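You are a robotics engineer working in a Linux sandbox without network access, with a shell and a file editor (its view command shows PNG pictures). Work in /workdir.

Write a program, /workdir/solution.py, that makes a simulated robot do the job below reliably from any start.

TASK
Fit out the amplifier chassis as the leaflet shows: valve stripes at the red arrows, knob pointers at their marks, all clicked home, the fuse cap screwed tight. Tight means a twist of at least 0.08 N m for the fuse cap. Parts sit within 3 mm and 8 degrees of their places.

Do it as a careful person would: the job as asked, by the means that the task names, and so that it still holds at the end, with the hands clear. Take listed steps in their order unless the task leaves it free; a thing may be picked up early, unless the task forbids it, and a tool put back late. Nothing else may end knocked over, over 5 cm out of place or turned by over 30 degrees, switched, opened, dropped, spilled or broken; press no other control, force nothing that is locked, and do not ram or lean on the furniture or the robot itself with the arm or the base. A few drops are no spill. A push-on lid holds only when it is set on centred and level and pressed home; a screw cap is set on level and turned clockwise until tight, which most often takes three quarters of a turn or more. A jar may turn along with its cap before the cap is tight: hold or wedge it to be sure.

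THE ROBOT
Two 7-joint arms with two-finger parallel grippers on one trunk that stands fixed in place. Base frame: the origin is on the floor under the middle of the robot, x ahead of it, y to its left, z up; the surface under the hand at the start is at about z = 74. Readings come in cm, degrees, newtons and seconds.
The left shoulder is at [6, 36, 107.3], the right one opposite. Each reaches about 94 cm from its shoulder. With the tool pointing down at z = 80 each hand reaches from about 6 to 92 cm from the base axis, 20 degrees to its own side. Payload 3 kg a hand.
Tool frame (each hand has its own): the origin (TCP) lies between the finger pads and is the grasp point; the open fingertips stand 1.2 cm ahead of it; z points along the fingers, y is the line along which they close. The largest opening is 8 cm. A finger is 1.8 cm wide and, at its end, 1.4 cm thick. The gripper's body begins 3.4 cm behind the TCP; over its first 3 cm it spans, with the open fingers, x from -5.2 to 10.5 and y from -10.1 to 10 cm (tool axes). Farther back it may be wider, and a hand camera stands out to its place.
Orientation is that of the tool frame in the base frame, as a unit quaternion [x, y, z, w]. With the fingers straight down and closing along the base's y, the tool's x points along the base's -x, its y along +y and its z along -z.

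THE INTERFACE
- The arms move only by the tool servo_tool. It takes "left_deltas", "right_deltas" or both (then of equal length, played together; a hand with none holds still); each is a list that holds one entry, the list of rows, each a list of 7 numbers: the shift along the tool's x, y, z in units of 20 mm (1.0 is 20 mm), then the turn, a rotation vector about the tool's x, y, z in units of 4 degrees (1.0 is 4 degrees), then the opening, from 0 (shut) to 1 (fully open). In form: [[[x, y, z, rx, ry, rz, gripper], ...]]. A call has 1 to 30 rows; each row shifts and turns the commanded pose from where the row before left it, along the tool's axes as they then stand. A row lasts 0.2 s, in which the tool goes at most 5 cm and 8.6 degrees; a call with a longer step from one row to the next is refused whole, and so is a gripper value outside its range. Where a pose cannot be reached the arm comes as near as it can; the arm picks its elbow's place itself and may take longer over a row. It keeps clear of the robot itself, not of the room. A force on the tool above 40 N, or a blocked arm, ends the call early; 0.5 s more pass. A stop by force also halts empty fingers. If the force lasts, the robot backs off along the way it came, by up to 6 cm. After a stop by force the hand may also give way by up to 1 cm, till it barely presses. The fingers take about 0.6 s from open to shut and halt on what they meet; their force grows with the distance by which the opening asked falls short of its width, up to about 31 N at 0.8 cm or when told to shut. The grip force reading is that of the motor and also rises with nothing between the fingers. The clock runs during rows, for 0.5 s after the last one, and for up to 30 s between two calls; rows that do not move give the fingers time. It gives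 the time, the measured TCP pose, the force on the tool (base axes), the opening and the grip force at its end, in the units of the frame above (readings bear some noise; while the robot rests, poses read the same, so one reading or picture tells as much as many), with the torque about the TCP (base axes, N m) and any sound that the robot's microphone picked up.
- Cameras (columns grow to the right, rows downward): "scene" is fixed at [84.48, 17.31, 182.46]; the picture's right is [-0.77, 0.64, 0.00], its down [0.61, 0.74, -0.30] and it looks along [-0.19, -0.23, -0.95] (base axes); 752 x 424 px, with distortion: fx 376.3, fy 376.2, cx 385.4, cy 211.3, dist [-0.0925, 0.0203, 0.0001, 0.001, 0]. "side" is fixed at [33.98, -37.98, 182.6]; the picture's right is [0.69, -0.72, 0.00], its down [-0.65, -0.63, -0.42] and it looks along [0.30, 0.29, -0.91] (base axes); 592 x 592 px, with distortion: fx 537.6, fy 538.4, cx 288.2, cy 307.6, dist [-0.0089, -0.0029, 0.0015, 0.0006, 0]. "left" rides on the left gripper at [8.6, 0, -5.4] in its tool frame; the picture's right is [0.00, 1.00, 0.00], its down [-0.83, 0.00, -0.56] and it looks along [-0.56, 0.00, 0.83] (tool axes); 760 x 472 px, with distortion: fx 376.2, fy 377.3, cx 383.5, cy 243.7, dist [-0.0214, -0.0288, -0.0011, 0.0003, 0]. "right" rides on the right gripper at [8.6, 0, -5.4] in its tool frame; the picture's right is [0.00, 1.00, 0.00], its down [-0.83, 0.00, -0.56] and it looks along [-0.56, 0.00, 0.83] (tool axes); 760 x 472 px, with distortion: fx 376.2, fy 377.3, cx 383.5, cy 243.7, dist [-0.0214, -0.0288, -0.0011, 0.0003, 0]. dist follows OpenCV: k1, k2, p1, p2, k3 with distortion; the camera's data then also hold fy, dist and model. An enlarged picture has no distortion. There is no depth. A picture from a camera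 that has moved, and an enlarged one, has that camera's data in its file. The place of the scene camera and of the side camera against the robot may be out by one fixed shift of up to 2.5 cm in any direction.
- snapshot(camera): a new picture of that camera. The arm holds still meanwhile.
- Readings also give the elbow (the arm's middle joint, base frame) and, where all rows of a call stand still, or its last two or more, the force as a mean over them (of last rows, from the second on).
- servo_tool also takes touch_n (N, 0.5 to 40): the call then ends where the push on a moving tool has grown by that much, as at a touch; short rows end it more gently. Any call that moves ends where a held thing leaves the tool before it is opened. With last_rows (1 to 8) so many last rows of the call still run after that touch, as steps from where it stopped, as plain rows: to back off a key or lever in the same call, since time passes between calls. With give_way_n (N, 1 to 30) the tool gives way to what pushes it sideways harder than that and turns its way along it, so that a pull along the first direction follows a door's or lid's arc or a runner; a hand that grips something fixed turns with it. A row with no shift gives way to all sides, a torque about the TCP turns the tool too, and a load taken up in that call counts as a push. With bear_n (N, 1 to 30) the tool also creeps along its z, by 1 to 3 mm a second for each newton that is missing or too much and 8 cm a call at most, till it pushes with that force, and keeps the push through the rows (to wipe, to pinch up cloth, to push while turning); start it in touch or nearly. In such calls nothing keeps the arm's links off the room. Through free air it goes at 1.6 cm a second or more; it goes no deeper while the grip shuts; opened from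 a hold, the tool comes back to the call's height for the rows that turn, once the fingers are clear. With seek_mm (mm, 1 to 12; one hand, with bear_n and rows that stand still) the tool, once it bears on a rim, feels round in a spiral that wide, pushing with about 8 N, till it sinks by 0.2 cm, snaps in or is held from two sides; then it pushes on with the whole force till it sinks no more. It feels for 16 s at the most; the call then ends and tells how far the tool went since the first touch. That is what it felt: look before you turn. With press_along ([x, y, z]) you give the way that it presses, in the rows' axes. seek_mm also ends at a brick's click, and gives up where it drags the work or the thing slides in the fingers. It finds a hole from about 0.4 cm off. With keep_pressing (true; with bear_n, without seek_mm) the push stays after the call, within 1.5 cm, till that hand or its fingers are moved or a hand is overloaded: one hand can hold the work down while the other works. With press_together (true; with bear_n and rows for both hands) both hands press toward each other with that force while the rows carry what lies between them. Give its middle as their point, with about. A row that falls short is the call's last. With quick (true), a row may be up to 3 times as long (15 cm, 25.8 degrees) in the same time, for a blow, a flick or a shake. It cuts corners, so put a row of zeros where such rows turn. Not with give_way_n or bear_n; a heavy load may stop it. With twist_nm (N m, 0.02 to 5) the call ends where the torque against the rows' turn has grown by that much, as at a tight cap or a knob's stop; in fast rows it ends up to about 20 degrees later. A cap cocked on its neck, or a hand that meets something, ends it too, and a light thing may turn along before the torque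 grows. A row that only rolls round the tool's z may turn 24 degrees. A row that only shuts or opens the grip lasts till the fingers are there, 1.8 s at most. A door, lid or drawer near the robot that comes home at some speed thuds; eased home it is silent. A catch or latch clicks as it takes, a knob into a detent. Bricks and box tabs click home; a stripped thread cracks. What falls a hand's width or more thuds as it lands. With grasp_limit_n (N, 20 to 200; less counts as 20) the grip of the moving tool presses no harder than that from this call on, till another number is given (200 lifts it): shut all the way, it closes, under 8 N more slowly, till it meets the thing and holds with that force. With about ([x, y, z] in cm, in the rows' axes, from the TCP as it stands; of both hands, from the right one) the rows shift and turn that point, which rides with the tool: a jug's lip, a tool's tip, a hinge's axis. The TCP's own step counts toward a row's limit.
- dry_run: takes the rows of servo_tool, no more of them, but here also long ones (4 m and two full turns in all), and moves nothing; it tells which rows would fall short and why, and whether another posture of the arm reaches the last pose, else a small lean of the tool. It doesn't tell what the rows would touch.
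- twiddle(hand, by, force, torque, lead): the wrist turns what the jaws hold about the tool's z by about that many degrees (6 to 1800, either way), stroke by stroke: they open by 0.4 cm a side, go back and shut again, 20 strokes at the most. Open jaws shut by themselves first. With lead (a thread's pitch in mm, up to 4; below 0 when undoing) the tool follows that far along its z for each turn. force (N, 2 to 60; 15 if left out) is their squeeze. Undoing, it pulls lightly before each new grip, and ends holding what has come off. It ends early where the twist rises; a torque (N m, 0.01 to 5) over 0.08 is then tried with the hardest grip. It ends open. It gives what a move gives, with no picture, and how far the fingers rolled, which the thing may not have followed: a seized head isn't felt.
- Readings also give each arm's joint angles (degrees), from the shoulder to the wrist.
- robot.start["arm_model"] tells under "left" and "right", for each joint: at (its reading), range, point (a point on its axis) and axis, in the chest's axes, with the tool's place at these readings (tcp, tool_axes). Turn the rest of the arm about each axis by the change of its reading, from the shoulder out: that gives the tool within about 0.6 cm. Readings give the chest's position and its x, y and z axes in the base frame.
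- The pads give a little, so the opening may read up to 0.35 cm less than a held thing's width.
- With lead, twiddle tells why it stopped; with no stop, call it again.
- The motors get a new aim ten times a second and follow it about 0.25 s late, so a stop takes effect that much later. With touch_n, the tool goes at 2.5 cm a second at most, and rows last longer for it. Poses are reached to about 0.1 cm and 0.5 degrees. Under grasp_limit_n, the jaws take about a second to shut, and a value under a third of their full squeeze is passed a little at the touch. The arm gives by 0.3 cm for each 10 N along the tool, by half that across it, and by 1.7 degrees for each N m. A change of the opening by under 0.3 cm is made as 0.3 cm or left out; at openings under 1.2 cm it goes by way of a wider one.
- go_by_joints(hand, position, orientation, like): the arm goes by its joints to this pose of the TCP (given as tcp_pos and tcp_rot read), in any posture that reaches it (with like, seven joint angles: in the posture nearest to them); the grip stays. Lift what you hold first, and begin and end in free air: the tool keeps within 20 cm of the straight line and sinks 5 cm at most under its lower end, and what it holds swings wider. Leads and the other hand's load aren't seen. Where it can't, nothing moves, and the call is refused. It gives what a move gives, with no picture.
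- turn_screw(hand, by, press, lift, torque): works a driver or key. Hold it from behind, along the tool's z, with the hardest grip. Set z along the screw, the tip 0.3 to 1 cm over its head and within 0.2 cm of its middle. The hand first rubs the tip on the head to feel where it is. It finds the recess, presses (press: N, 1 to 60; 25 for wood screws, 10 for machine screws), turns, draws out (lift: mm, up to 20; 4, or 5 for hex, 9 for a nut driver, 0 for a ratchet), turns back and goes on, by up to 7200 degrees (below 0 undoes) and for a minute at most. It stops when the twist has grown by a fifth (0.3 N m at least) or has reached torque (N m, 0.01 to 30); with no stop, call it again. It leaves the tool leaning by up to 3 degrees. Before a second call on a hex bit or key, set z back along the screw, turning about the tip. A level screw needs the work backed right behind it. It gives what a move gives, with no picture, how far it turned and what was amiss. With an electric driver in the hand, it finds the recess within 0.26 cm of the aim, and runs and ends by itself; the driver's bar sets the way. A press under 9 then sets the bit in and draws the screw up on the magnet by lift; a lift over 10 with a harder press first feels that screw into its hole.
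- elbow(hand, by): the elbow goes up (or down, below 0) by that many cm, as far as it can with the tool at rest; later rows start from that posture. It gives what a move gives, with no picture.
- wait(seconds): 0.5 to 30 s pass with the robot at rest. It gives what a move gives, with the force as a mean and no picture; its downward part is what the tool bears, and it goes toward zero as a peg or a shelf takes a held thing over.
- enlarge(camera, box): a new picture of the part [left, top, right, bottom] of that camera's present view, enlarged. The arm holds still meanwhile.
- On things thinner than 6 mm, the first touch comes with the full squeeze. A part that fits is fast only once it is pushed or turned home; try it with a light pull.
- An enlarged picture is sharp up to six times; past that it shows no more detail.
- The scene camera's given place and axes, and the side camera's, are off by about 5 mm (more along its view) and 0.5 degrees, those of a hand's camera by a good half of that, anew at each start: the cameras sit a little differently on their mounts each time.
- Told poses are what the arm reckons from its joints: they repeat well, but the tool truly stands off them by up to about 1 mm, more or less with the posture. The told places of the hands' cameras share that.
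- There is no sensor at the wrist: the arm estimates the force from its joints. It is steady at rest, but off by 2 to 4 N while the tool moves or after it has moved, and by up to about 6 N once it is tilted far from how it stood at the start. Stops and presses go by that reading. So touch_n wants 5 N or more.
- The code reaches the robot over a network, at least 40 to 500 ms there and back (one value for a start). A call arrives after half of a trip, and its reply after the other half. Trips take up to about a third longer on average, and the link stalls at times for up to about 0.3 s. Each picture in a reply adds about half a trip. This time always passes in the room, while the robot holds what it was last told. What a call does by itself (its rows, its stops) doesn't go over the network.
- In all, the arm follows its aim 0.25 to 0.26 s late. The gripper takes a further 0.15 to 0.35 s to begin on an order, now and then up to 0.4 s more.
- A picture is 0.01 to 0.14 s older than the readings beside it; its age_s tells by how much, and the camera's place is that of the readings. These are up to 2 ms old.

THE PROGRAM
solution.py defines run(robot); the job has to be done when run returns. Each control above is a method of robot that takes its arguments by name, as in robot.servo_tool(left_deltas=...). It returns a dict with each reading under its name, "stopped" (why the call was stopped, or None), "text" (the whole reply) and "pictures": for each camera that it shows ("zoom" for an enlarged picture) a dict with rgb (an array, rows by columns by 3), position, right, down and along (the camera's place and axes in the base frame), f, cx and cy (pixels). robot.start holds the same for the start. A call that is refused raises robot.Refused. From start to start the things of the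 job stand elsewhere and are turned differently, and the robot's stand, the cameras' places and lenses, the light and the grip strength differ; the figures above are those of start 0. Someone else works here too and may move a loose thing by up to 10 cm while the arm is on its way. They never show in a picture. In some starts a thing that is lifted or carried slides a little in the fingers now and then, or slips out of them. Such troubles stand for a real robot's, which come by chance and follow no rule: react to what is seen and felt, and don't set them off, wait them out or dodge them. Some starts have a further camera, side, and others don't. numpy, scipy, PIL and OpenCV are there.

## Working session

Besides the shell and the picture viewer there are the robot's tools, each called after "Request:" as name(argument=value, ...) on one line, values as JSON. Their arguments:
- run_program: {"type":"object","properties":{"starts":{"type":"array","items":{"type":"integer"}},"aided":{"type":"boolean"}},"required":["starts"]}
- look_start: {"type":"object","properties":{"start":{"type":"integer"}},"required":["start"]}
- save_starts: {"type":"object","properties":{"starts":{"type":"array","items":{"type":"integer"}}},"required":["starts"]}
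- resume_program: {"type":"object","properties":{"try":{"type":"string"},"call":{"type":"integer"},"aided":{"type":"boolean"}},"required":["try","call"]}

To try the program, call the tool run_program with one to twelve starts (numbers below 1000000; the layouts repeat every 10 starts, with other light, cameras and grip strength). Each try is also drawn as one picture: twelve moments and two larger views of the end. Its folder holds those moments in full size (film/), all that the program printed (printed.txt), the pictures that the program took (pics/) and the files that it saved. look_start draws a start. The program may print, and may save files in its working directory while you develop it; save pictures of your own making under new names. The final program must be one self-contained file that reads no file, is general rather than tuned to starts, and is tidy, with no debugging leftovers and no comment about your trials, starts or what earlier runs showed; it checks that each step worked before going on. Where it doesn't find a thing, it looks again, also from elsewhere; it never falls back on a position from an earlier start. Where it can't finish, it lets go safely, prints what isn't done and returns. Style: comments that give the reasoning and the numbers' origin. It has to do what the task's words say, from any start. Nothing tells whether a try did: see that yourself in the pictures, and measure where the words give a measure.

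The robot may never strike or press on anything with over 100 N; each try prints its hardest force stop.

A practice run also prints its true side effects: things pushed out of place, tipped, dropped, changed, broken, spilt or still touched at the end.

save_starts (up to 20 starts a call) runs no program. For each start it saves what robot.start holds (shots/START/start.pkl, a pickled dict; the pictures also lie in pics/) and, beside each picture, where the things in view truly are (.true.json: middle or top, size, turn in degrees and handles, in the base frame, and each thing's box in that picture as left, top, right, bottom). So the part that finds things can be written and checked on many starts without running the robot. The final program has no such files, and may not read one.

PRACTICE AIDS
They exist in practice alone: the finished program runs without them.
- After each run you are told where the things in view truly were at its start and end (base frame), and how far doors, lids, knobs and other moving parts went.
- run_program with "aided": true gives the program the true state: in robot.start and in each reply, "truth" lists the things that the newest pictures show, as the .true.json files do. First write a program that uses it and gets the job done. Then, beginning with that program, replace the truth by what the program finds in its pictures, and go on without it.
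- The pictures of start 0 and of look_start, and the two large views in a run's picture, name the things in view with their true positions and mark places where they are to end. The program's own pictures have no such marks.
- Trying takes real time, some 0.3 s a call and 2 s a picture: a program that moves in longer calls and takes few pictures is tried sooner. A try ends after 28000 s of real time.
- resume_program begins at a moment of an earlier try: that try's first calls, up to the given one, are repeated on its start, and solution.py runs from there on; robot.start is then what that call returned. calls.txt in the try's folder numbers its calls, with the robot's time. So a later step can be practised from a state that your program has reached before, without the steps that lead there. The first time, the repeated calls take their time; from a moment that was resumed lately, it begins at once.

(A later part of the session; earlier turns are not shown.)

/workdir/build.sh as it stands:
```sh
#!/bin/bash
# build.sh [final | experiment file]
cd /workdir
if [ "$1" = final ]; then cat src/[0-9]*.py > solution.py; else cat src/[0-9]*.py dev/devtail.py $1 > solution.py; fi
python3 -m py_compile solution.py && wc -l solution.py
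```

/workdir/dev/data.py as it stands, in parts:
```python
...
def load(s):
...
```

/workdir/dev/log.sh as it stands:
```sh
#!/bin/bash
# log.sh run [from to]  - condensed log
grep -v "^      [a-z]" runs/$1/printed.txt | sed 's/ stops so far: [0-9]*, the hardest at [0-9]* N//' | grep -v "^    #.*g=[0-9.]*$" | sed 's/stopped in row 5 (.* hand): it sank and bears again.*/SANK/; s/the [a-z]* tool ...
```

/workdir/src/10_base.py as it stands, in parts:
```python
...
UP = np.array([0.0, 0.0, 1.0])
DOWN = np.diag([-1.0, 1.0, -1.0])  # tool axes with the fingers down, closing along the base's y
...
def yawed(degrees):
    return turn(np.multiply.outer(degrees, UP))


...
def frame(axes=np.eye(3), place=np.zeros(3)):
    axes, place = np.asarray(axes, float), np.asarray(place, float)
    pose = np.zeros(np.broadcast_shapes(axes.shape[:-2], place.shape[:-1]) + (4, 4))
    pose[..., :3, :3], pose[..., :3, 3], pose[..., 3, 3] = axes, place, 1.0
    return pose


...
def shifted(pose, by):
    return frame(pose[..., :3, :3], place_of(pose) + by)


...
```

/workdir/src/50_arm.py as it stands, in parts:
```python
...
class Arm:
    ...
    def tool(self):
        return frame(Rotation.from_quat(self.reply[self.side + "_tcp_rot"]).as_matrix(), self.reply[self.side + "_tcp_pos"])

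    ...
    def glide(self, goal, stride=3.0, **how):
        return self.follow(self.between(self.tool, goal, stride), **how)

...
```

```bash
cd /workdir && ls; ls pics | head -30; ls runs | tail -12; W=230 dev/log.sh 021_start16 0 330 | grep -v "hover\|chassis #" | head -120
```

```text
__pycache__
build.sh
dev
keep
pics
runs
shots
solution.py
src
start0
tools_show.py
a.png
b.png
c.png
leaf.png
m.png
m2.png
m3.png
sc_a.png
sc_b.png
018_start10
018_start12
018_start13
018_start14
018_start15
019_start13
020_start13
021_start10
021_start12
021_start16
021_start17
021_start18
 unwind #74 left [-74.9, 23.8, 80.7, 113.7, -25.0, 62.9, -28.9]
found 18 #84 t=183 real=193 chassis [ 71.5 -11.07 79.32] tilt 0.1/91 spin -0.2 holders 3
=== 0 output valve #84 t=183 real=193
 study #84-88 output valve views 2 score 0.70 [79.99 18.93 79.82] tilt 0.0/-163 spin -155.4 marked True moved [0. 0. 0.] | [80.0, 19.0, 79.7] tilt 0 yaw -65.0
 move #88 left cost 1.7 lean 8/8 w 2.8 op 4.8 from [79.99 18.93 82.97] to [77.14 1.43 87.44] SEAT 
 gripped #93 o=2.72 hold [0.4 0. 3.07]
 held #96 score 0.77 shift [-0.01 0.06 -0. ] spin -0.0 at [77.16 1.44 86.45] | [77.2, 1.4, 86.4] tilt 0 yaw -89.0
 #98 t=247 l {'touch_n': 7.0} p=[77.1, 1.46, 87.98] F=[2.0, 1.0, 1.8] o=2.72 g=36.0 TOUCH
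 #99 t=252 l {'touch_n': 33.0} p=[76.92, 1.59, 87.39] F=[6.1, -1.3, 24.1] o=2.72 g=35.7 heard: snap
 press #100 ok True above 0.01 off [-0.15 0.18]
 study #103-105 output valve views 2 score 0.81 [77.03 1.49 84.29] tilt 0.0/145 spin -179.5 marked True moved [ 0.01 -0.1 -0.03] off seat [-0.05 0.05 -0. ] | [77.0, 1.5, 84.3] tilt 1 yaw -90.0
=== 1 output valve #105 t=262 real=246
 study #105-110 output valve views 2 score 0.76 [75.27 12.3 76.31] tilt 92.2/-95 spin -5.5 moved [0.03 0. 0.01] | [75.2, 12.4, 76.3] tilt 92 yaw -174.0
 move #110 left cost 55.0 lean 7/3 w 2.8 op 3.6 from [75.16 9.1 77.48] to [58.85 15.67 77.7 ] 
 #114 t=290 l {'touch_n': 7.0} p=[75.29, 9.27, 77.84] F=[1.8, 1.1, 0.9] o=3.51 g=0.0 TOUCH
Trouble: the output valve or something next to it is in the fingers' way.
found 18 #123 t=310 real=276 chassis [ 71.44 -11.05 79.32] tilt 0.1/91 spin -0.2 holders 3
 study #123-130 output valve views 3 score 0.66 [75.26 12.26 76.28] tilt 91.7/-94 spin -4.9 moved [ 0.04 -0.02 -0.04] | [75.2, 12.4, 76.3] tilt 92 yaw -174.0
 move #130 left cost 54.4 lean 7/3 w 2.8 op 4.8 from [75.17 9.07 77.48] to [60.36 12.91 77.7 ] 
 #135 t=352 l {'touch_n': 7.0} p=[75.26, 9.17, 77.91] F=[0.3, 0.6, -0.4] o=4.72 g=0.2 TOUCH
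Trouble: the output valve or something next to it is in the fingers' way.
found 18 #144 t=373 real=313 chassis [ 71.44 -11.05 79.32] tilt 0.1/91 spin -0.2 holders 3
 study #144-151 output valve views 3 score 0.65 [75.25 12.28 76.28] tilt 91.8/-94 spin -5.0 moved [ 0.03 -0.01 -0.04] | [75.2, 12.4, 76.3] tilt 92 yaw -174.0
 move #151 left cost 55.0 lean 7/3 w 2.8 op 3.6 from [75.16 9.09 77.47] to [58.85 15.67 77.7 ] 
 #156 t=413 l {'touch_n': 7.0} p=[75.31, 9.13, 77.84] F=[2.7, -0.3, 0.1] o=3.51 g=0.1 TOUCH
Trouble: the output valve or something next to it is in the fingers' way.
found 18 #165 t=434 real=347 chassis [ 71.44 -11.05 79.32] tilt 0.1/91 spin -0.2 holders 3
 study #165-172 output valve views 3 score 0.66 [75.25 12.28 76.28] tilt 91.9/-94 spin -4.9 moved [ 0.03 0. -0.04] | [75.2, 12.4, 76.3] tilt 92 yaw -174.0
 move #172 left cost 55.0 lean 7/3 w 2.8 op 3.6 from [75.17 9.09 77.46] to [58.85 15.67 77.7 ] 
 #177 t=475 l {'touch_n': 7.0} p=[75.23, 9.2, 77.84] F=[1.0, 0.0, 0.4] o=3.51 g=0.0 TOUCH
Trouble: the output valve or something next to it is in the fingers' way.
found 18 #186 t=496 real=385 chassis [ 71.44 -11.05 79.32] tilt 0.1/91 spin -0.2 holders 3
 study #186-193 output valve views 3 score 0.65 [75.23 12.28 76.28] tilt 91.8/-94 spin -4.7 moved [ 0.02 -0.01 -0.04] | [75.2, 12.4, 76.3] tilt 92 yaw -174.0
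 move #193 left cost 55.0 lean 7/3 w 2.8 op 3.6 from [75.16 9.09 77.47] to [58.85 15.67 77.7 ] 
 #198 t=537 l {'touch_n': 7.0} p=[75.13, 9.1, 77.84] F=[1.0, -0.1, 2.1] o=3.51 g=0.1 TOUCH
Trouble: the output valve or something next to it is in the fingers' way.
found 18 #207 t=558 real=420 chassis [ 71.44 -11.05 79.32] tilt 0.1/91 spin -0.2 holders 3
 study #207-214 output valve views 3 score 0.66 [75.25 12.28 76.27] tilt 91.5/-94 spin -4.7 moved [ 0.03 -0. -0.04] | [75.2, 12.4, 76.3] tilt 92 yaw -174.0
 move #214 left cost 54.4 lean 7/3 w 2.8 op 4.8 from [75.17 9.09 77.48] to [60.36 12.91 77.7 ] 
 #219 t=599 l {'touch_n': 7.0} p=[75.19, 9.15, 77.89] F=[1.9, 0.3, 0.3] o=4.72 g=0.1 TOUCH
Trouble: the output valve or something next to it is in the fingers' way.
found 18 #228 t=619 real=453 chassis [ 71.44 -11.05 79.32] tilt 0.1/91 spin -0.2 holders 3
 study #228-235 output valve views 3 score 0.64 [75.26 12.28 76.28] tilt 91.9/-94 spin -4.9 moved [ 0.04 0.01 -0.03] | [75.2, 12.4, 76.3] tilt 92 yaw -174.0
 move #235 left cost 55.0 lean 7/3 w 2.8 op 3.6 from [75.17 9.08 77.46] to [58.85 15.67 77.7 ] 
 #240 t=660 l {'touch_n': 7.0} p=[75.27, 8.99, 77.85] F=[2.1, 1.6, 0.8] o=3.51 g=0.1 TOUCH
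Trouble: the output valve or something next to it is in the fingers' way.
found 18 #249 t=681 real=484 chassis [ 71.44 -11.05 79.32] tilt 0.1/91 spin -0.2 holders 3
 study #249-256 output valve views 3 score 0.66 [75.25 12.27 76.26] tilt 91.8/-94 spin -4.9 moved [ 0.05 -0.01 -0.05] | [75.2, 12.4, 76.3] tilt 92 yaw -174.0
 move #256 left cost 55.0 lean 7/3 w 2.8 op 3.6 from [75.16 9.08 77.45] to [58.85 15.67 77.7 ] 
 #261 t=722 l {'touch_n': 7.0} p=[75.25, 9.16, 77.84] F=[2.2, 0.5, 1.4] o=3.51 g=0.1 TOUCH
Trouble: the output valve or something next to it is in the fingers' way.
found 18 #270 t=743 real=521 chassis [ 71.44 -11.05 79.32] tilt 0.1/91 spin -0.2 holders 3
 study #270-277 output valve views 3 score 0.65 [75.24 12.28 76.27] tilt 91.9/-94 spin -5.1 moved [ 0.04 0.01 -0.04] | [75.2, 12.4, 76.3] tilt 92 yaw -174.0
 move #277 left cost 55.0 lean 7/3 w 2.8 op 3.6 from [75.15 9.08 77.46] to [58.85 15.67 77.7 ] 
 #282 t=783 l {'touch_n': 7.0} p=[75.29, 9.14, 77.83] F=[2.7, 0.8, 0.2] o=3.52 g=0.3 TOUCH
Trouble: the output valve or something next to it is in the fingers' way.
found 18 #291 t=804 real=559 chassis [ 71.44 -11.05 79.32] tilt 0.1/91 spin -0.2 holders 3
 study #291-298 output valve views 3 score 0.66 [75.26 12.29 76.27] tilt 91.9/-94 spin -4.9 moved [ 0.07 0.01 -0.04] | [75.2, 12.4, 76.3] tilt 92 yaw -174.0
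 move #298 left cost 55.0 lean 7/3 w 2.8 op 3.6 from [75.17 9.09 77.46] to [58.85 15.67 77.7 ] 
 #303 t=845 l {'touch_n': 7.0} p=[75.26, 9.12, 77.84] F=[1.7, -0.1, 0.9] o=3.51 g=0.1 TOUCH
Trouble: the output valve or something next to it is in the fingers' way.
found 18 #312 t=866 real=594 chassis [ 71.44 -11.05 79.32] tilt 0.1/91 spin -0.2 holders 3
SEAT FAILED 1
=== 2 rectifier valve #312 t=866 real=594
 study #312-316 rectifier valve views 2 score 0.82 [80.03 25.95 79.02] tilt 0.0/-136 spin -144.7 marked True moved [0.04 0.1 0. ] | [80.0, 26.0, 78.9] tilt 0 yaw -55.0
 move #316 left cost 7.2 lean 15/15 w 2.8 op 4.8 from [80.03 25.95 81.37] to [ 77.04 -11.55 85.87] SEAT 
 gripped #321 o=2.69 hold [ 0.56 -0. 2.38]
 held #324 score 0.57 shift [0.01 0.01 0.02] spin -0.0 at [ 77.01 -11.5 85.63] | [77.0, -11.5, 85.6] tilt 1 yaw -90.0
 #326 t=899 l {'touch_n': 7.0} p=[77.11, -11.44, 86.7] F=[2.6, 0.2, 0.5] o=2.69 g=36.0 TOUCH
 #327 t=904 l {'touch_n': 33.0} p=[76.94, -11.42, 85.94] F=[7.7, -2.8, 21.0] o=2.69 g=35.3 heard: snap
 press #328 ok True above -0.02 off [-0.14 0.03]
```

View /workdir/pics/leaf.png

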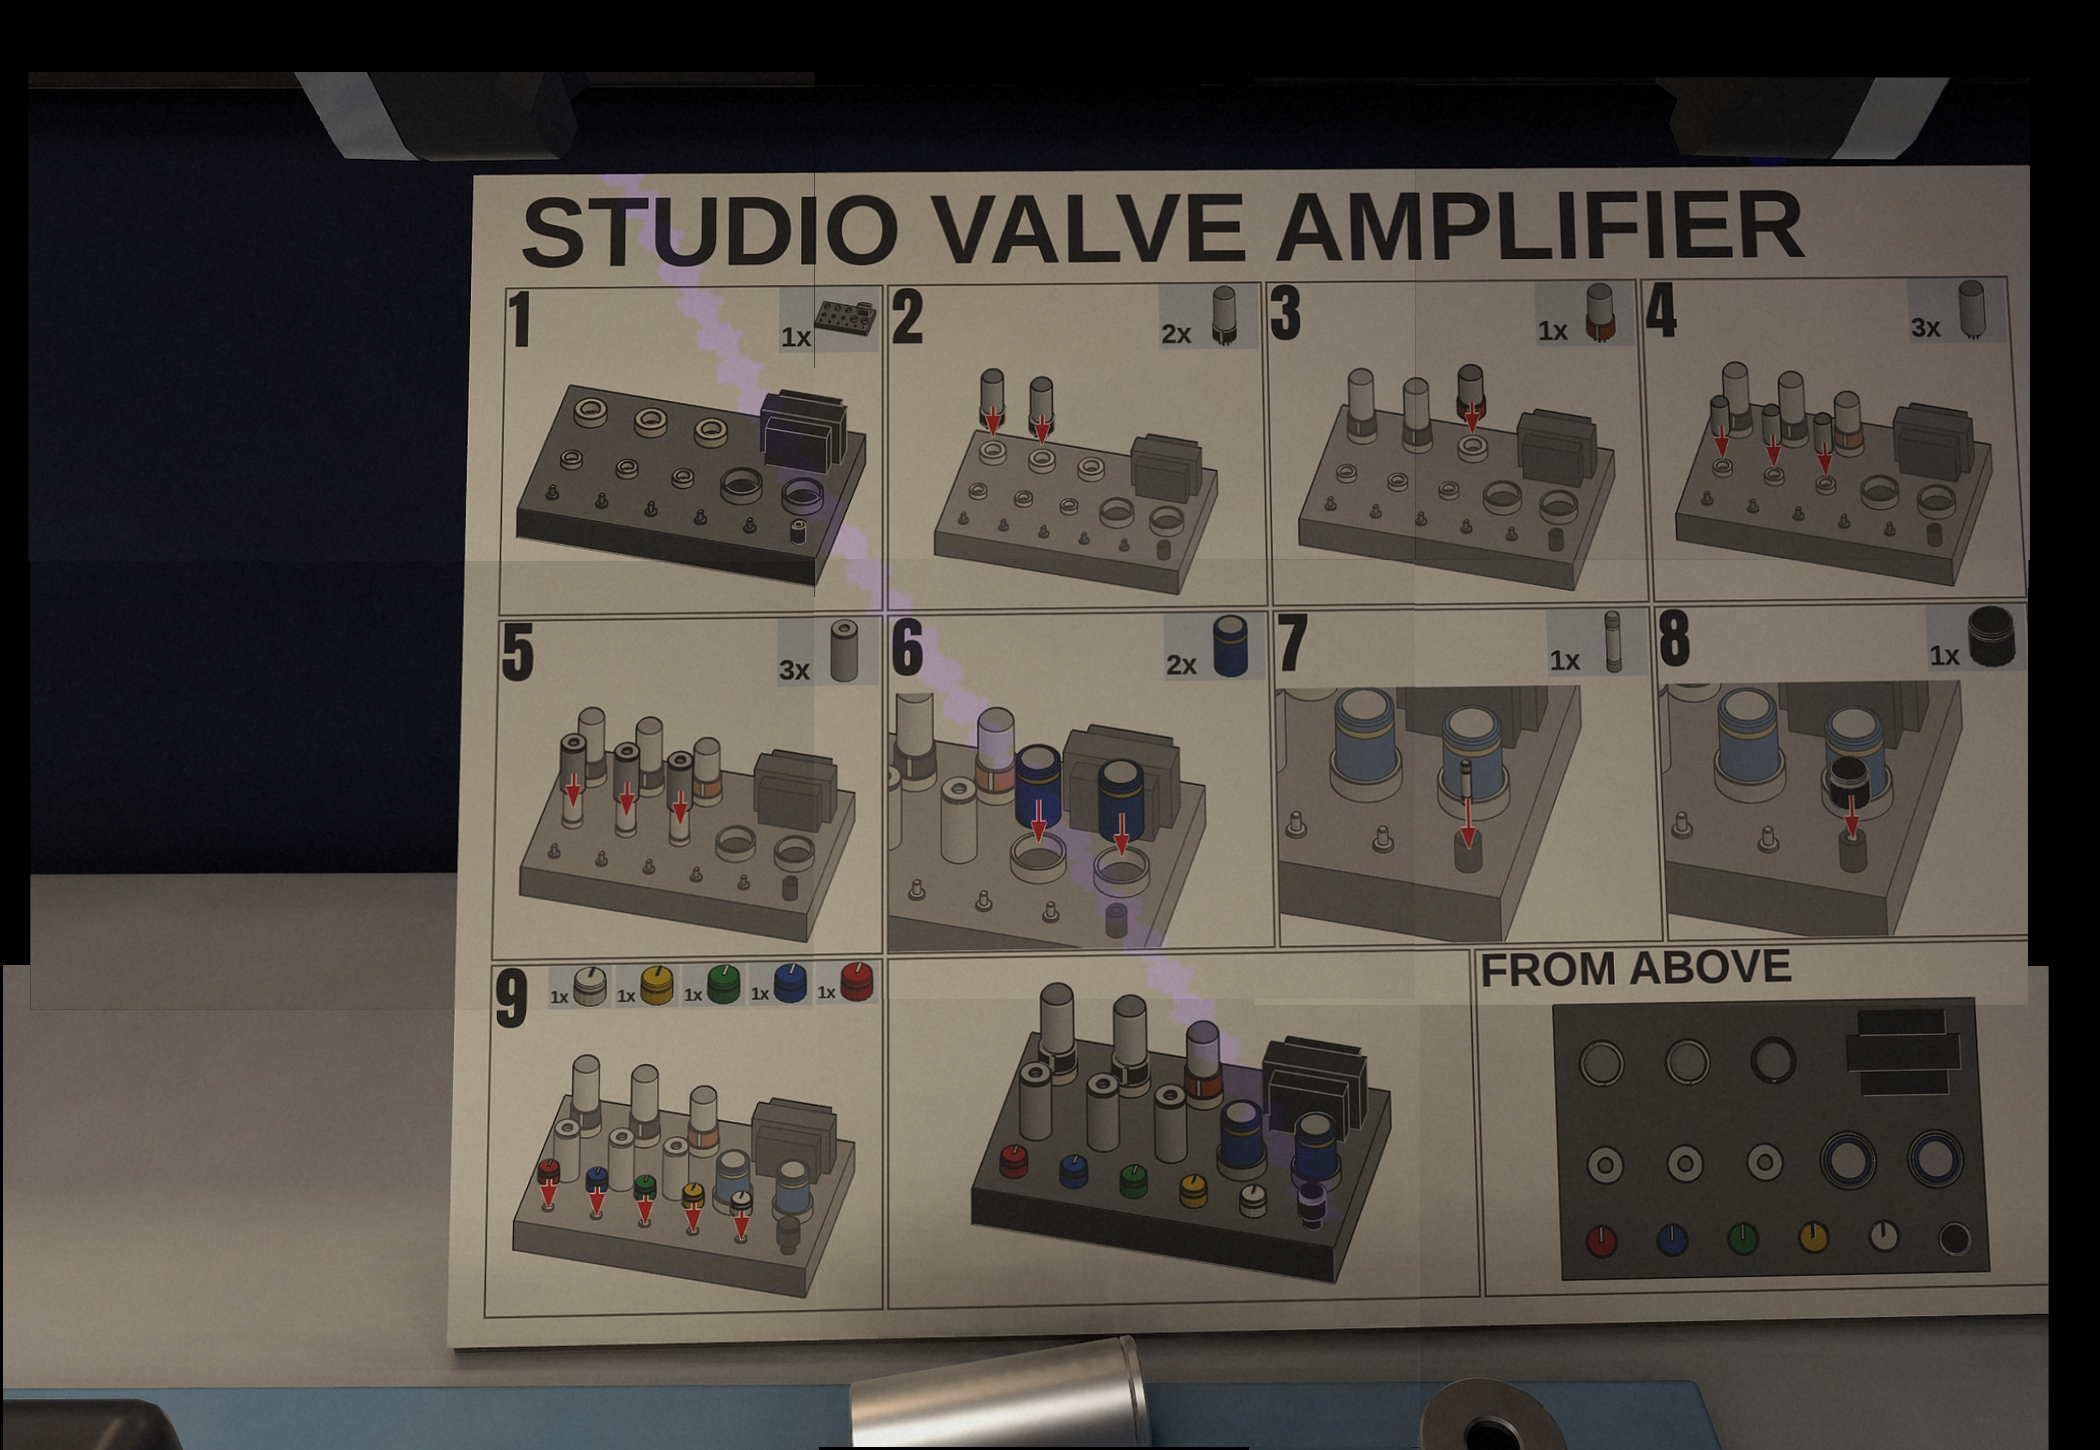

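```bash
cd /workdir && ls runs/021_start16 | head -20; ls runs/021_start16/pics | sed -n 95,125p; cat dev/show.py; W=230 dev/log.sh 021_start16 | grep -n "=== 1 output" ; W=230 dev/log.sh 021_start16 | tail -75 | grep -v "hover\|chassis #" | head -60
```

```text
calls.txt
film
film.png
k0096_held.pkl
k0324_held.pkl
k0362_held.pkl
k0383_held.pkl
k0404_held.pkl
k0430_held.pkl
k0454_held.pkl
k0472_held.pkl
k0490_held.pkl
k0515_held.pkl
k0533_held.pkl
k0550_held.pkl
k0573_held.pkl
k0589_held.pkl
k0613_held.pkl
k0631_held.pkl
k0646_held.pkl
1022_zoom.json
1022_zoom.png
1025_zoom.json
1025_zoom.png
1028_zoom.json
1028_zoom.png
1031_zoom.json
1031_zoom.png
1038_zoom.json
1038_zoom.png
103_zoom.json
103_zoom.png
1043_zoom.json
1043_zoom.png
1045_zoom.json
1045_zoom.png
1048_zoom.json
1048_zoom.png
1054_zoom.json
1054_zoom.png
105_zoom.json
105_zoom.png
1061_zoom.json
1061_zoom.png
1068_zoom.json
1068_zoom.png
1070_zoom.json
1070_zoom.png
1072_zoom.json
1072_zoom.png
1075_zoom.json
"""show.py run cols scale n n n ... : montage of the zooms at these calls (or o-files by name)"""
exec(open('/workdir/dev/runpics.py').read())
run,cols,sc=sys.argv[1],int(sys.argv[2]),float(sys.argv[3]); Z=zooms(run); ims=[];L=[]
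for a in sys.argv[4:]:
    if '-' in a: fs=[(n,Z[n]) for n in Z if int(a.split('-')[0])<=n<=int(a.split('-')[1])]
    elif a[0]=='o': fs=[(a,f) for f in sorted(glob.glob(f'/workdir/runs/{run}/o{int(a[1:]):04d}_*.jpg'))]
    else: fs=[(a,Z[int(a)])]
    for n,f in fs: ims.append(cv2.resize(cv2.imread(f),None,fx=sc,fy=sc,interpolation=cv2.INTER_AREA)); L.append(str(n))
cv2.imwrite('/workdir/pics/a.png',mont(ims,cols,L))
22:=== 1 output valve #105 t=262 real=246
341:=== 1 output valve #936 t=2602 real=1605
 gripped #833 o=2.21 hold [-0.21 0. 0.53]
 held #836 score 0.91 shift [ 0.01 -0.03 0.01] spin -1.1 at [ 61.07 -36.97 77.48] 
 #837 t=2357 r {'touch_n': 5.0} p=[60.95, -37.02, 76.26] F=[-0.3, 1.2, 1.4] o=2.21 g=36.2 TOUCH
 study #839-843 yellow knob views 2 score 0.91/0.66 [ 61.06 -37.04 75.72] tilt 0.0/3 spin -69.3 marked True moved [ 0.05 -0.03 0.03] 
 move #843 right cost 7.2 lean 0/0 w 2.3 op 3.1 from [ 61.06 -37.04 76.32] to [ 64.16 -13.91 81.23] SEAT 
 gripped #848 o=2.21 hold [-0.03 0. 0.61]
 held #851 score 0.89 shift [-0.01 0.02 -0.01] spin -0.3 at [ 64.11 -13.87 82.88] 
 #853 t=2393 r {'touch_n': 7.0} p=[64.28, -13.92, 81.3] F=[0.3, -1.2, 1.3] o=2.21 g=35.4 TOUCH
 #854 t=2397 r {'touch_n': 33.0} p=[64.27, -13.88, 80.93] F=[0.2, 0.9, 23.3] o=2.23 g=35.7 heard: snap
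 press #855 ok True above -0.30 off [0.03 0.01]
 study #858-860 yellow knob views 2 score 0.93/0.68 [ 64.2 -13.94 80.62] tilt 0.0/-90 spin 0.4 marked True moved [-0.04 -0.05 0.29] off seat [ 0.02 -0.03 -0. ] 
=== 17 white knob #860 t=2407 real=1487
 study #860-864 white knob views 2 score 0.95/0.65 [44.92 17.3 74.92] tilt 0.0/-77 spin 2.6 marked True moved [ 0.01 0.02 -0. ] 
 move #864 right cost 20.7 lean 30/30 w 2.3 op 3.1 from [44.68 17.38 75.95] to [ 63.93 -19.12 81.67] SEAT 
 gripped #869 o=2.15 hold [-0.23 0. 0.99]
 held #872 score 0.89 shift [0.01 0.01 0.01] spin -0.2 at [ 64.33 -19.18 82.89] 
 #874 t=2445 r {'touch_n': 7.0} p=[63.91, -19.14, 81.71] F=[-3.4, -1.5, -1.0] o=2.15 g=35.7 TOUCH
 #875 t=2449 r {'touch_n': 33.0} p=[63.87, -19.09, 81.41] F=[2.2, 0.4, 29.8] o=2.15 g=36.0 heard: snap
 press #876 ok True above -0.20 off [-0.01 0.01]
 study #879-881 white knob views 2 score 0.87/0.66 [ 64.18 -19.23 80.64] tilt 0.0/180 spin -0.2 marked True moved [ 0.01 -0.03 0.2 ] off seat [ 0.01 -0.02 -0. ] 
 study #881-885 red knob views 2 score 0.91/0.69 [64.2 1.95 80.59] tilt 0.0/-108 spin 0.4 marked True moved [-0.01 -0.01 0. ] off seat [-0.03 -0.04 -0. ] | [64.2, 2.0, 80.6] tilt 0 yaw -89.0
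 study #885-889 output valve views 2 score 0.85 [77. 1.47 84.29] tilt 0.0/157 spin 179.4 marked True moved [-0.07 -0.03 0. ] off seat [-0.12 0.01 -0. ] | [77.0, 1.5, 84.3] tilt 1 yaw -90.0
 study #889-893 screening can views 2 score 0.92/0.73 [69.71 1.46 82.69] tilt 0.0/-61 spin -4.1 moved [ 0. -0.01 -0. ] off seat [-0.02 -0.02 -0. ] | [69.7, 1.5, 82.7] tilt 0 yaw -86.0
 study #893-897 blue knob views 2 score 0.85/0.63 [64.2 -3.35 80.6 ] tilt 0.0/-98 spin 0.4 marked True moved [-0.02 0.02 0. ] off seat [-0.02 -0.05 -0. ] | [64.2, -3.3, 80.6] tilt 0 yaw -89.0
 study #897-901 screening can views 2 score 0.94/0.78 [69.7 -4.55 82.7 ] tilt 0.0/30 spin -124.0 moved [-0.01 0.01 0. ] off seat [-0.01 -0.02 -0. ] | [69.7, -4.5, 82.7] tilt 0 yaw 55.0
 study #901-905 green knob views 2 score 0.86/0.63 [64.19 -8.64 80.61] tilt 0.0/-110 spin 0.4 marked True moved [-0.02 0.03 0. ] off seat [-0. -0.03 -0. ] | [64.2, -8.6, 80.6] tilt 0 yaw -89.0
 study #905-909 screening can views 2 score 0.91/0.73 [ 69.7 -10.54 82.72] tilt 0.0/-110 spin 0.0 moved [ 0. 0. -0.] off seat [ 0.01 -0.02 -0. ] | [69.7, -10.5, 82.7] tilt 0 yaw 65.0
 study #909-915 rectifier valve views 3 score 0.63 [ 77.03 -11.54 83.51] tilt 0.0/147 spin 179.4 marked True moved [-0.06 0.01 0.01] off seat [-0.05 0. -0.01] | [77.1, -11.5, 83.5] tilt 0 yaw -90.0
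 study #915-919 yellow knob views 2 score 0.94/0.63 [ 64.15 -13.94 80.62] tilt 0.0/-176 spin 0.6 marked True moved [-0.05 -0. 0. ] off seat [-0.03 -0.03 -0. ] 
 study #919-926 filter capacitor views 3 score 0.52/0.57 [ 69.63 -16.86 82.33] tilt 0.0/172 spin -93.6 moved [ 0. 0. -0.] off seat [-0.04 -0.04 -0. ] | [69.7, -16.8, 82.3] tilt 1 yaw 105.0
 study #926-930 white knob views 2 score 0.94/0.64 [ 64.15 -19.22 80.63] tilt 0.0/161 spin -0.4 marked True moved [-0.03 0.01 -0. ] off seat [-0.01 -0.01 -0. ] 
 study #930-936 filter capacitor views 3 score 0.61/0.64 [ 69.64 -23.46 82.34] tilt 0.0/-114 spin -6.1 moved [ 0.06 -0.12 -0.02] off seat [-0.01 -0.04 -0. ] | [69.6, -23.4, 82.3] tilt 0 yaw 145.0
=== 1 output valve #936 t=2602 real=1605
 study #936-943 output valve views 2 score 0.78 [75.27 12.28 76.31] tilt 91.9/-94 spin -5.2 moved [ 0.05 -0. -0. ] | [75.2, 12.3, 76.3] tilt 92 yaw -174.0
 move #943 left cost 36.7 lean 2/0 w 2.8 op 4.8 from [75.11 10.11 77.13] to [65.75 20.4 77.3 ] 
 #947 t=2640 l {'touch_n': 7.0} p=[75.09, 10.18, 77.47] F=[3.4, 1.5, 3.3] o=4.79 g=0.1 TOUCH
 gripped #948 o=2.63 hold [2.16 0. 1.23]
 held #951 score 0.55 shift [ 0.02 -0.02 0.01] spin 0.0 at [63.58 20.34 78.19] | [63.6, 20.4, 78.2] tilt 90 yaw -89.0
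 #952 t=2656 l {'touch_n': 5.0} p=[65.75, 20.44, 77.61] F=[4.2, 1.4, 1.6] o=2.63 g=36.3 TOUCH
 study #954-961 output valve views 3 score 0.73 [63.71 20.37 76.28] tilt 91.8/-0 spin 90.2 moved [ 0.13 -0.06 -0.08] | [63.7, 20.5, 76.3] tilt 92 yaw -80.0
 move #961 left cost 17.4 lean 32/60 w 2.8 op 4.8 from [66.07 20.36 76.55] to [63.8 9.94 81.81] 
 gripped #967 o=2.68 hold [1.86 0. 1.36]
 held #971 score 0.76 shift [0.01 0.07 0.01] spin -0.0 at [63.83 9.58 81.26] | [63.7, 9.7, 81.3] tilt 0 yaw 101.0
 #972 t=2717 l {'touch_n': 5.0} p=[63.79, 9.83, 81.67] F=[3.5, 2.8, 4.4] o=2.68 g=36.1 TOUCH
 study #974-981 output valve views 3 score 0.85 [63.79 9.56 79.46] tilt 0.0/93 spin 11.1 marked True moved [-0.06 -0.03 0.09] | [63.8, 9.6, 79.4] tilt 0 yaw 101.0
 move #981 right cost 1.8 lean 0/0 w 2.8 op 4.8 from [63.79 9.56 82.61] to [77.11 -5.03 87.46] SEAT 
 gripped #990 o=2.72 hold [-0.07 -0. 3.1 ]
 held #994 score 0.66 shift [-0.03 -0.04 -0.02] spin -0.0 at [77.14 -5.08 86.47] | [77.2, -5.1, 86.4] tilt 1 yaw -90.0
 #996 t=2787 r {'touch_n': 7.0} p=[77.02, -4.87, 87.92] F=[-1.5, -0.9, -1.6] o=2.72 g=35.6 TOUCH
 #997 t=2792 r {'touch_n': 33.0} p=[76.95, -4.9, 87.33] F=[-0.6, 2.1, 21.9] o=2.72 g=36.2 heard: snap
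 press #998 ok True above -0.05 off [-0.02 0.1 ]
 study #1001-1005 output valve views 3 score 0.81 [77.06 -5.02 84.3 ] tilt 0.0/119 spin -180.0 marked True moved [-0.01 -0.09 0.04] off seat [-0.03 0.01 -0.01] | [77.1, -5.0, 84.2] tilt 0 yaw -90.0
 study #1005-1009 red knob views 2 score 0.95/0.67 [64.18 1.96 80.59] tilt 0.0/-111 spin 0.5 marked True moved [0.01 0. 0. ] off seat [-0.02 -0.04 -0. ] | [64.2, 2.0, 80.6] tilt 0 yaw -89.0
 study #1009-1013 output valve views 2 score 0.85 [76.99 1.48 84.29] tilt 0.0/158 spin 179.3 marked True moved [ 0.01 -0. -0. ] off seat [-0.11 0.01 -0. ] | [77.0, 1.5, 84.3] tilt 1 yaw -90.0
 study #1013-1017 screening can views 2 score 0.94/0.81 [69.71 1.43 82.69] tilt 0.0/-112 spin -4.1 moved [ 0.02 -0.03 0. ] off seat [ 0. -0.05 -0. ] | [69.7, 1.5, 82.7] tilt 0 yaw -86.0
 study #1017-1021 blue knob views 2 score 0.90/0.62 [64.2 -3.35 80.6 ] tilt 0.0/-92 spin 0.4 marked True moved [0.03 0. 0. ] off seat [ 0.01 -0.05 -0. ] | [64.2, -3.3, 80.6] tilt 0 yaw -89.0
 study #1021-1025 screening can views 2 score 0.89/0.70 [69.69 -4.55 82.7 ] tilt 0.0/-84 spin -124.0 moved [ 0.02 -0.01 -0. ] off seat [ 0.01 -0.03 -0. ] | [69.7, -4.5, 82.7] tilt 0 yaw 55.0
 study #1025-1029 output valve views 2 score 0.86 [77.08 -5.04 84.3 ] tilt 0.0/88 spin -179.7 marked True moved [ 0.03 -0.02 0. ] off seat [ 0. -0. -0.] | [77.1, -5.0, 84.2] tilt 0 yaw -90.0
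 study #1029-1033 green knob views 2 score 0.94/0.64 [64.17 -8.66 80.61] tilt 0.0/-126 spin 0.6 marked True moved [ 0. -0.03 -0. ] off seat [ 0. -0.06 -0. ] | [64.2, -8.6, 80.6] tilt 0 yaw -89.0
 study #1033-1037 screening can views 2 score 0.86/0.70 [ 69.69 -10.55 82.72] tilt 0.0/155 spin 0.0 moved [ 0.01 -0.01 0. ] off seat [ 0.02 -0.03 -0. ] | [69.7, -10.5, 82.7] tilt 0 yaw 65.0
```

```bash
cd /workdir && python3 dev/show.py 021_start16 3 0.7 105-123 && grep -n "#11[0-6] \|#94[3-9] " runs/021_start16/printed.txt | cut -c1-420; sed -n 108,116p runs/021_start16/calls.txt | cut -c1-300
```

```text
45:  move #110 left cost 55.0 lean 7/3 w 2.8 op 3.6 from [75.16  9.1  77.48] to [58.85 15.67 77.7 ]  
46:  hover #112 score 0.61 shift [0.04 0.07 0.  ]
47:    #114 t=290 l {'touch_n': 7.0} p=[75.29, 9.27, 77.84] F=[1.8, 1.1, 0.9] o=3.51 g=0.0 stopped in row 11 (left hand): the force on the tool changed by as much as was asked; the commanded pose now lies on the row's line, as far along as the tool got
594:  move #943 left cost 36.7 lean 2/0 w 2.8 op 4.8 from [75.11 10.11 77.13] to [65.75 20.4  77.3 ]  
595:  hover #945 score 0.57 shift [0.03 0.04 0.  ]
596:    #947 t=2640 l {'touch_n': 7.0} p=[75.09, 10.18, 77.47] F=[3.4, 1.5, 3.3] o=4.79 g=0.1 stopped in row 11 (left hand): the force on the tool changed by as much as was asked; the commanded pose now lies on the row's line, as far along as the tool got
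597:  gripped #948 o=2.63 hold [2.16 0.   1.23]
598:    #949 t=2644 l {'touch_n': 20.0} p=[75.09, 10.15, 79.08] F=[3.9, -0.5, -0.1] o=2.63 g=35.7
108 273.9 s servo_tool
109 275.4 s servo_tool
110 275.6 s enlarge
111 285.1 s servo_tool
112 285.3 s enlarge
113 286.4 s servo_tool
114 289.5 s servo_tool
115 296.4 s servo_tool
116 297.9 s servo_tool
```

View /workdir/pics/a.png

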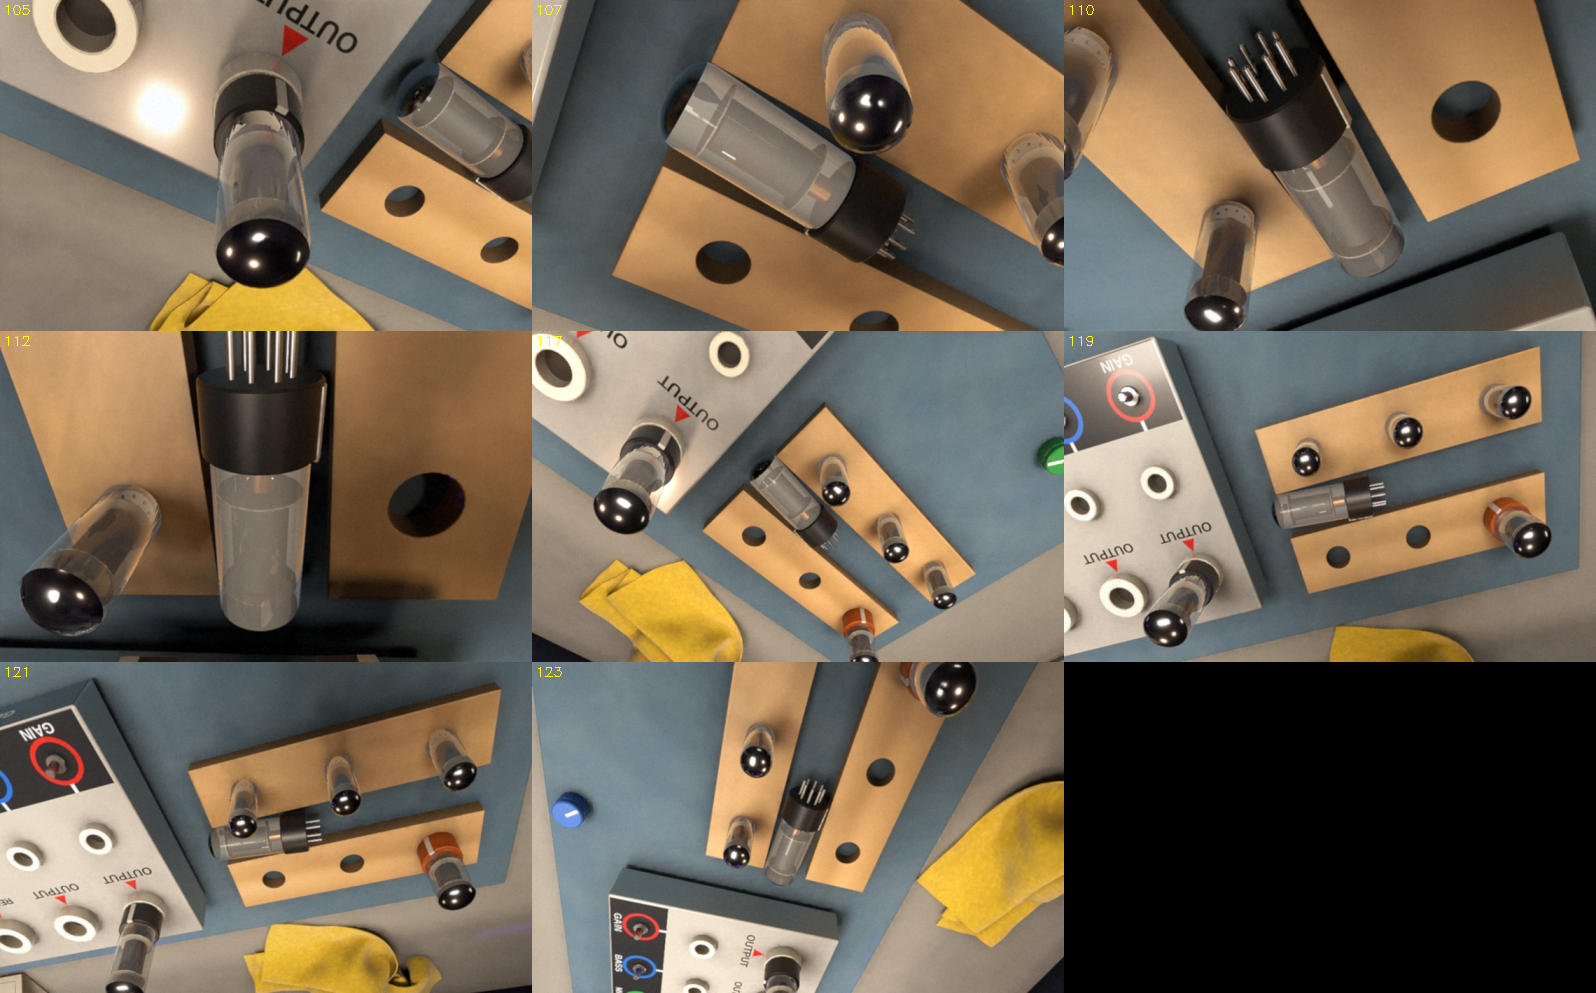

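```bash
cd /workdir && python3 - <<'E'
import json,glob
for f in sorted(glob.glob('shots/*/pics/*scene.true.json'))[:1]+glob.glob('shots/6/pics/*scene.true.json')+glob.glob('shots/9/pics/*scene.true.json'):
    d=json.load(open(f)); print(f)
    for t in (d if isinstance(d,list) else d.get('things',d)):
        print('  ',{k:v for k,v in t.items() if k!='box'})
E
cat > dev/exp_tip.py <<'E'


def experiment(robot):
    arm = Arm(robot, "left")
    for spot, yaw, ops in (((60, 15), 0, (8.0, 4.8, 2.0)), ((71.3, 29.9), -90, (2.0, 2.0))):
        for op in ops:
            arm.aperture = op
            up = frame(yawed(yaw) @ DOWN, [*spot, 92.0])
            arm.glide(shifted(arm.tool, (92 - arm.tool[2, 3]) * UP)); arm.glide(up)
            arm.glide(shifted(up, -13.0 * UP), 1.5, touch_n=8)
            for stride in (0.3, 0.08):
                arm.glide(shifted(up, -17.0 * UP), stride, touch_n=7)
                r = robot.wait(seconds=1.0)
                print('TOUCH', spot, op, stride, r['left_tcp_pos'], r['left_ft_force'])
                arm.glide(shifted(arm.tool, 1.0 * UP), 0.5)
    arm.glide(shifted(arm.tool, 15.0 * UP))
E
./build.sh dev/exp_tip.py
```

```text
shots/0/pics/000_scene.true.json
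   {'name': 'amplifier chassis', 'centre': [66.5, -1.0, 80.1], 'size': [32.0, 20.0, 10.6], 'yaw': -90.0, 'tilt': 0, 'foot_top_z': [74.8, 85.4]}
   {'name': 'glass fuse', 'centre': [66.0, -40.0, 76.4], 'size': [0.6, 0.6, 3.2], 'yaw': -90.0, 'tilt': 0, 'foot_top_z': [74.8, 78.0]}
   {'name': 'small valve', 'centre': [66.0, 36.0, 78.1], 'size': [2.0, 2.0, 5.7], 'yaw': -90.0, 'tilt': 0, 'foot_top_z': [75.3, 81.0]}
   {'name': 'screening can', 'centre': [71.1, -24.2, 76.2], 'size': [2.8, 2.8, 6.5], 'yaw': 157.0, 'tilt': 90, 'foot_top_z': [74.6, 77.7]}
   {'name': 'small valve', 'centre': [66.0, 29.0, 78.1], 'size': [2.0, 2.0, 5.7], 'yaw': -90.0, 'tilt': 0, 'foot_top_z': [75.3, 81.0]}
   {'name': 'screening can', 'centre': [76.5, -31.0, 78.0], 'size': [2.8, 2.8, 6.5], 'yaw': -90.0, 'tilt': 0, 'foot_top_z': [74.8, 81.3]}
   {'name': 'small valve', 'centre': [70.2, 23.7, 75.8], 'size': [2.0, 2.0, 5.7], 'yaw': 166.0, 'tilt': 90, 'foot_top_z': [74.5, 77.2]}
   {'name': 'screening can', 'centre': [78.9, -23.8, 76.2], 'size': [2.8, 2.8, 6.5], 'yaw': 80.0, 'tilt': 90, 'foot_top_z': [74.5, 77.9]}
   {'name': 'output valve', 'centre': [75.0, 29.0, 79.7], 'size': [3.2, 3.2, 9.3], 'yaw': -65.0, 'tilt': 0, 'foot_top_z': [75.1, 84.4]}
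   {'name': 'output valve', 'centre': [79.9, 22.3, 76.3], 'size': [3.2, 3.2, 9.3], 'yaw': -140.0, 'tilt': 92, 'foot_top_z': [74.5, 78.2]}
   {'name': 'rectifier valve', 'centre': [75.0, 36.0, 78.9], 'size': [3.2, 3.2, 7.7], 'yaw': -55.0, 'tilt': 0, 'foot_top_z': [75.1, 82.8]}
   {'name': 'filter capacitor', 'centre': [66.5, -24.5, 77.7], 'size': [3.5, 3.5, 5.8], 'yaw': -90.0, 'tilt': 0, 'foot_top_z': [74.8, 80.6]}
   {'name': 'filter capacitor', 'centre': [40.0, -26.4, 75.8], 'size': [3.5, 3.5, 5.8], 'yaw': 17.0, 'tilt': 90, 'foot_top_z': [73.3, 78.2]}
   {'name': 'red pointer knob', 'centre': [53.6, -35.0, 75.7], 'size': [2.3, 2.3, 1.8], 'yaw': -40.0, 'tilt': 0, 'foot_top_z': [74.8, 76.6]}
   {'name': 'blue pointer knob', 'centre': [51.7, 22.4, 75.7], 'size': [2.3, 2.3, 1.8], 'yaw': 109.0, 'tilt': 0, 'foot_top_z': [74.8, 76.6]}
   {'name': 'green pointer knob', 'centre': [53.7, 38.5, 75.7], 'size': [2.3, 2.3, 1.8], 'yaw': 49.0, 'tilt': 0, 'foot_top_z': [74.8, 76.6]}
shots/6/pics/000_scene.true.json
   {'name': 'amplifier chassis', 'centre': [71.5, -11.0, 80.1], 'size': [32.0, 20.0, 10.6], 'yaw': -90.0, 'tilt': 0, 'foot_top_z': [74.8, 85.4]}
   {'name': 'glass fuse', 'centre': [71.0, -50.0, 76.4], 'size': [0.6, 0.6, 3.2], 'yaw': -90.0, 'tilt': 0, 'foot_top_z': [74.8, 78.0]}
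   {'name': 'small valve', 'centre': [71.0, 26.0, 78.1], 'size': [2.0, 2.0, 5.7], 'yaw': -90.0, 'tilt': 0, 'foot_top_z': [75.3, 81.0]}
   {'name': 'screening can', 'centre': [83.0, -38.4, 76.2], 'size': [2.8, 2.8, 6.5], 'yaw': -9.0, 'tilt': 90, 'foot_top_z': [74.3, 78.1]}
   {'name': 'small valve', 'centre': [71.0, 19.0, 78.1], 'size': [2.0, 2.0, 5.7], 'yaw': -90.0, 'tilt': 0, 'foot_top_z': [75.3, 81.0]}
   {'name': 'screening can', 'centre': [76.2, -38.7, 76.2], 'size': [2.8, 2.8, 6.5], 'yaw': 100.0, 'tilt': 90, 'foot_top_z': [74.6, 77.8]}
   {'name': 'small valve', 'centre': [71.0, 12.0, 78.1], 'size': [2.0, 2.0, 5.7], 'yaw': -90.0, 'tilt': 0, 'foot_top_z': [75.3, 81.0]}
   {'name': 'screening can', 'centre': [81.5, -48.0, 78.0], 'size': [2.8, 2.8, 6.5], 'yaw': -90.0, 'tilt': 0, 'foot_top_z': [74.8, 81.3]}
   {'name': 'output valve', 'centre': [80.0, 19.0, 79.7], 'size': [3.2, 3.2, 9.3], 'yaw': -65.0, 'tilt': 0, 'foot_top_z': [75.1, 84.4]}
   {'name': 'output valve', 'centre': [75.2, 12.4, 76.3], 'size': [3.2, 3.2, 9.3], 'yaw': -174.0, 'tilt': 92, 'foot_top_z': [74.3, 78.4]}
   {'name': 'rectifier valve', 'centre': [80.0, 26.0, 78.9], 'size': [3.2, 3.2, 7.7], 'yaw': -55.0, 'tilt': 0, 'foot_top_z': [75.1, 82.8]}
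   {'name': 'filter capacitor', 'centre': [67.5, -32.4, 76.6], 'size': [3.5, 3.5, 5.8], 'yaw': 86.0, 'tilt': 90, 'foot_top_z': [74.4, 78.7]}
   {'name': 'filter capacitor', 'centre': [69.0, -39.1, 76.6], 'size': [3.5, 3.5, 5.8], 'yaw': 174.0, 'tilt': 90, 'foot_top_z': [74.2, 78.9]}
   {'name': 'red pointer knob', 'centre': [64.7, -42.4, 75.7], 'size': [2.3, 2.3, 1.8], 'yaw': 127.0, 'tilt': 0, 'foot_top_z': [74.8, 76.6]}
   {'name': 'blue pointer knob', 'centre': [57.7, 9.6, 75.7], 'size': [2.3, 2.3, 1.8], 'yaw': -55.0, 'tilt': 0, 'foot_top_z': [74.8, 76.6]}
   {'name': 'green pointer knob', 'centre': [58.4, 23.7, 75.7], 'size': [2.3, 2.3, 1.8], 'yaw': -120.0, 'tilt': 0, 'foot_top_z': [74.8, 76.6]}
shots/9/pics/000_scene.true.json
   {'name': 'amplifier chassis', 'centre': [71.5, -11.0, 80.1], 'size': [32.0, 20.0, 10.6], 'yaw': -90.0, 'tilt': 0, 'foot_top_z': [74.8, 85.4]}
   {'name': 'glass fuse', 'centre': [71.0, -50.0, 76.4], 'size': [0.6, 0.6, 3.2], 'yaw': -90.0, 'tilt': 0, 'foot_top_z': [74.8, 78.0]}
   {'name': 'small valve', 'centre': [71.0, 26.0, 78.1], 'size': [2.0, 2.0, 5.7], 'yaw': -90.0, 'tilt': 0, 'foot_top_z': [75.3, 81.0]}
   {'name': 'screening can', 'centre': [81.5, -34.0, 78.0], 'size': [2.8, 2.8, 6.5], 'yaw': -90.0, 'tilt': 0, 'foot_top_z': [74.8, 81.3]}
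   {'name': 'small valve', 'centre': [71.0, 19.0, 78.1], 'size': [2.0, 2.0, 5.7], 'yaw': -90.0, 'tilt': 0, 'foot_top_z': [75.3, 81.0]}
   {'name': 'screening can', 'centre': [76.7, -38.3, 76.2], 'size': [2.8, 2.8, 6.5], 'yaw': 93.0, 'tilt': 90, 'foot_top_z': [74.8, 77.6]}
   {'name': 'small valve', 'centre': [75.3, 12.1, 75.8], 'size': [2.0, 2.0, 5.7], 'yaw': 99.0, 'tilt': 90, 'foot_top_z': [74.8, 76.8]}
   {'name': 'screening can', 'centre': [81.5, -48.0, 78.0], 'size': [2.8, 2.8, 6.5], 'yaw': -90.0, 'tilt': 0, 'foot_top_z': [74.8, 81.3]}
   {'name': 'output valve', 'centre': [80.0, 19.0, 79.7], 'size': [3.2, 3.2, 9.3], 'yaw': -65.0, 'tilt': 0, 'foot_top_z': [75.1, 84.4]}
   {'name': 'output valve', 'centre': [80.0, 12.0, 79.7], 'size': [3.2, 3.2, 9.3], 'yaw': -110.0, 'tilt': 0, 'foot_top_z': [75.1, 84.4]}
   {'name': 'rectifier valve', 'centre': [80.0, 26.0, 78.9], 'size': [3.2, 3.2, 7.7], 'yaw': -55.0, 'tilt': 0, 'foot_top_z': [75.1, 82.8]}
   {'name': 'filter capacitor', 'centre': [44.6, -33.3, 75.8], 'size': [3.5, 3.5, 5.8], 'yaw': -23.0, 'tilt': 90, 'foot_top_z': [73.5, 78.0]}
   {'name': 'filter capacitor', 'centre': [71.0, -45.8, 76.5], 'size': [3.5, 3.5, 5.8], 'yaw': 18.0, 'tilt': 90, 'foot_top_z': [74.8, 78.3]}
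   {'name': 'red pointer knob', 'centre': [61.2, -44.6, 75.7], 'size': [2.3, 2.3, 1.8], 'yaw': -114.0, 'tilt': 0, 'foot_top_z': [74.8, 76.6]}
   {'name': 'blue pointer knob', 'centre': [53.6, 12.2, 74.9], 'size': [2.3, 2.3, 1.8], 'yaw': -83.0, 'tilt': 0, 'foot_top_z': [74.0, 75.8]}
   {'name': 'green pointer knob', 'centre': [59.0, 27.1, 75.7], 'size': [2.3, 2.3, 1.8], 'yaw': 36.0, 'tilt': 0, 'foot_top_z': [74.8, 76.6]}
2076 solution.py
```

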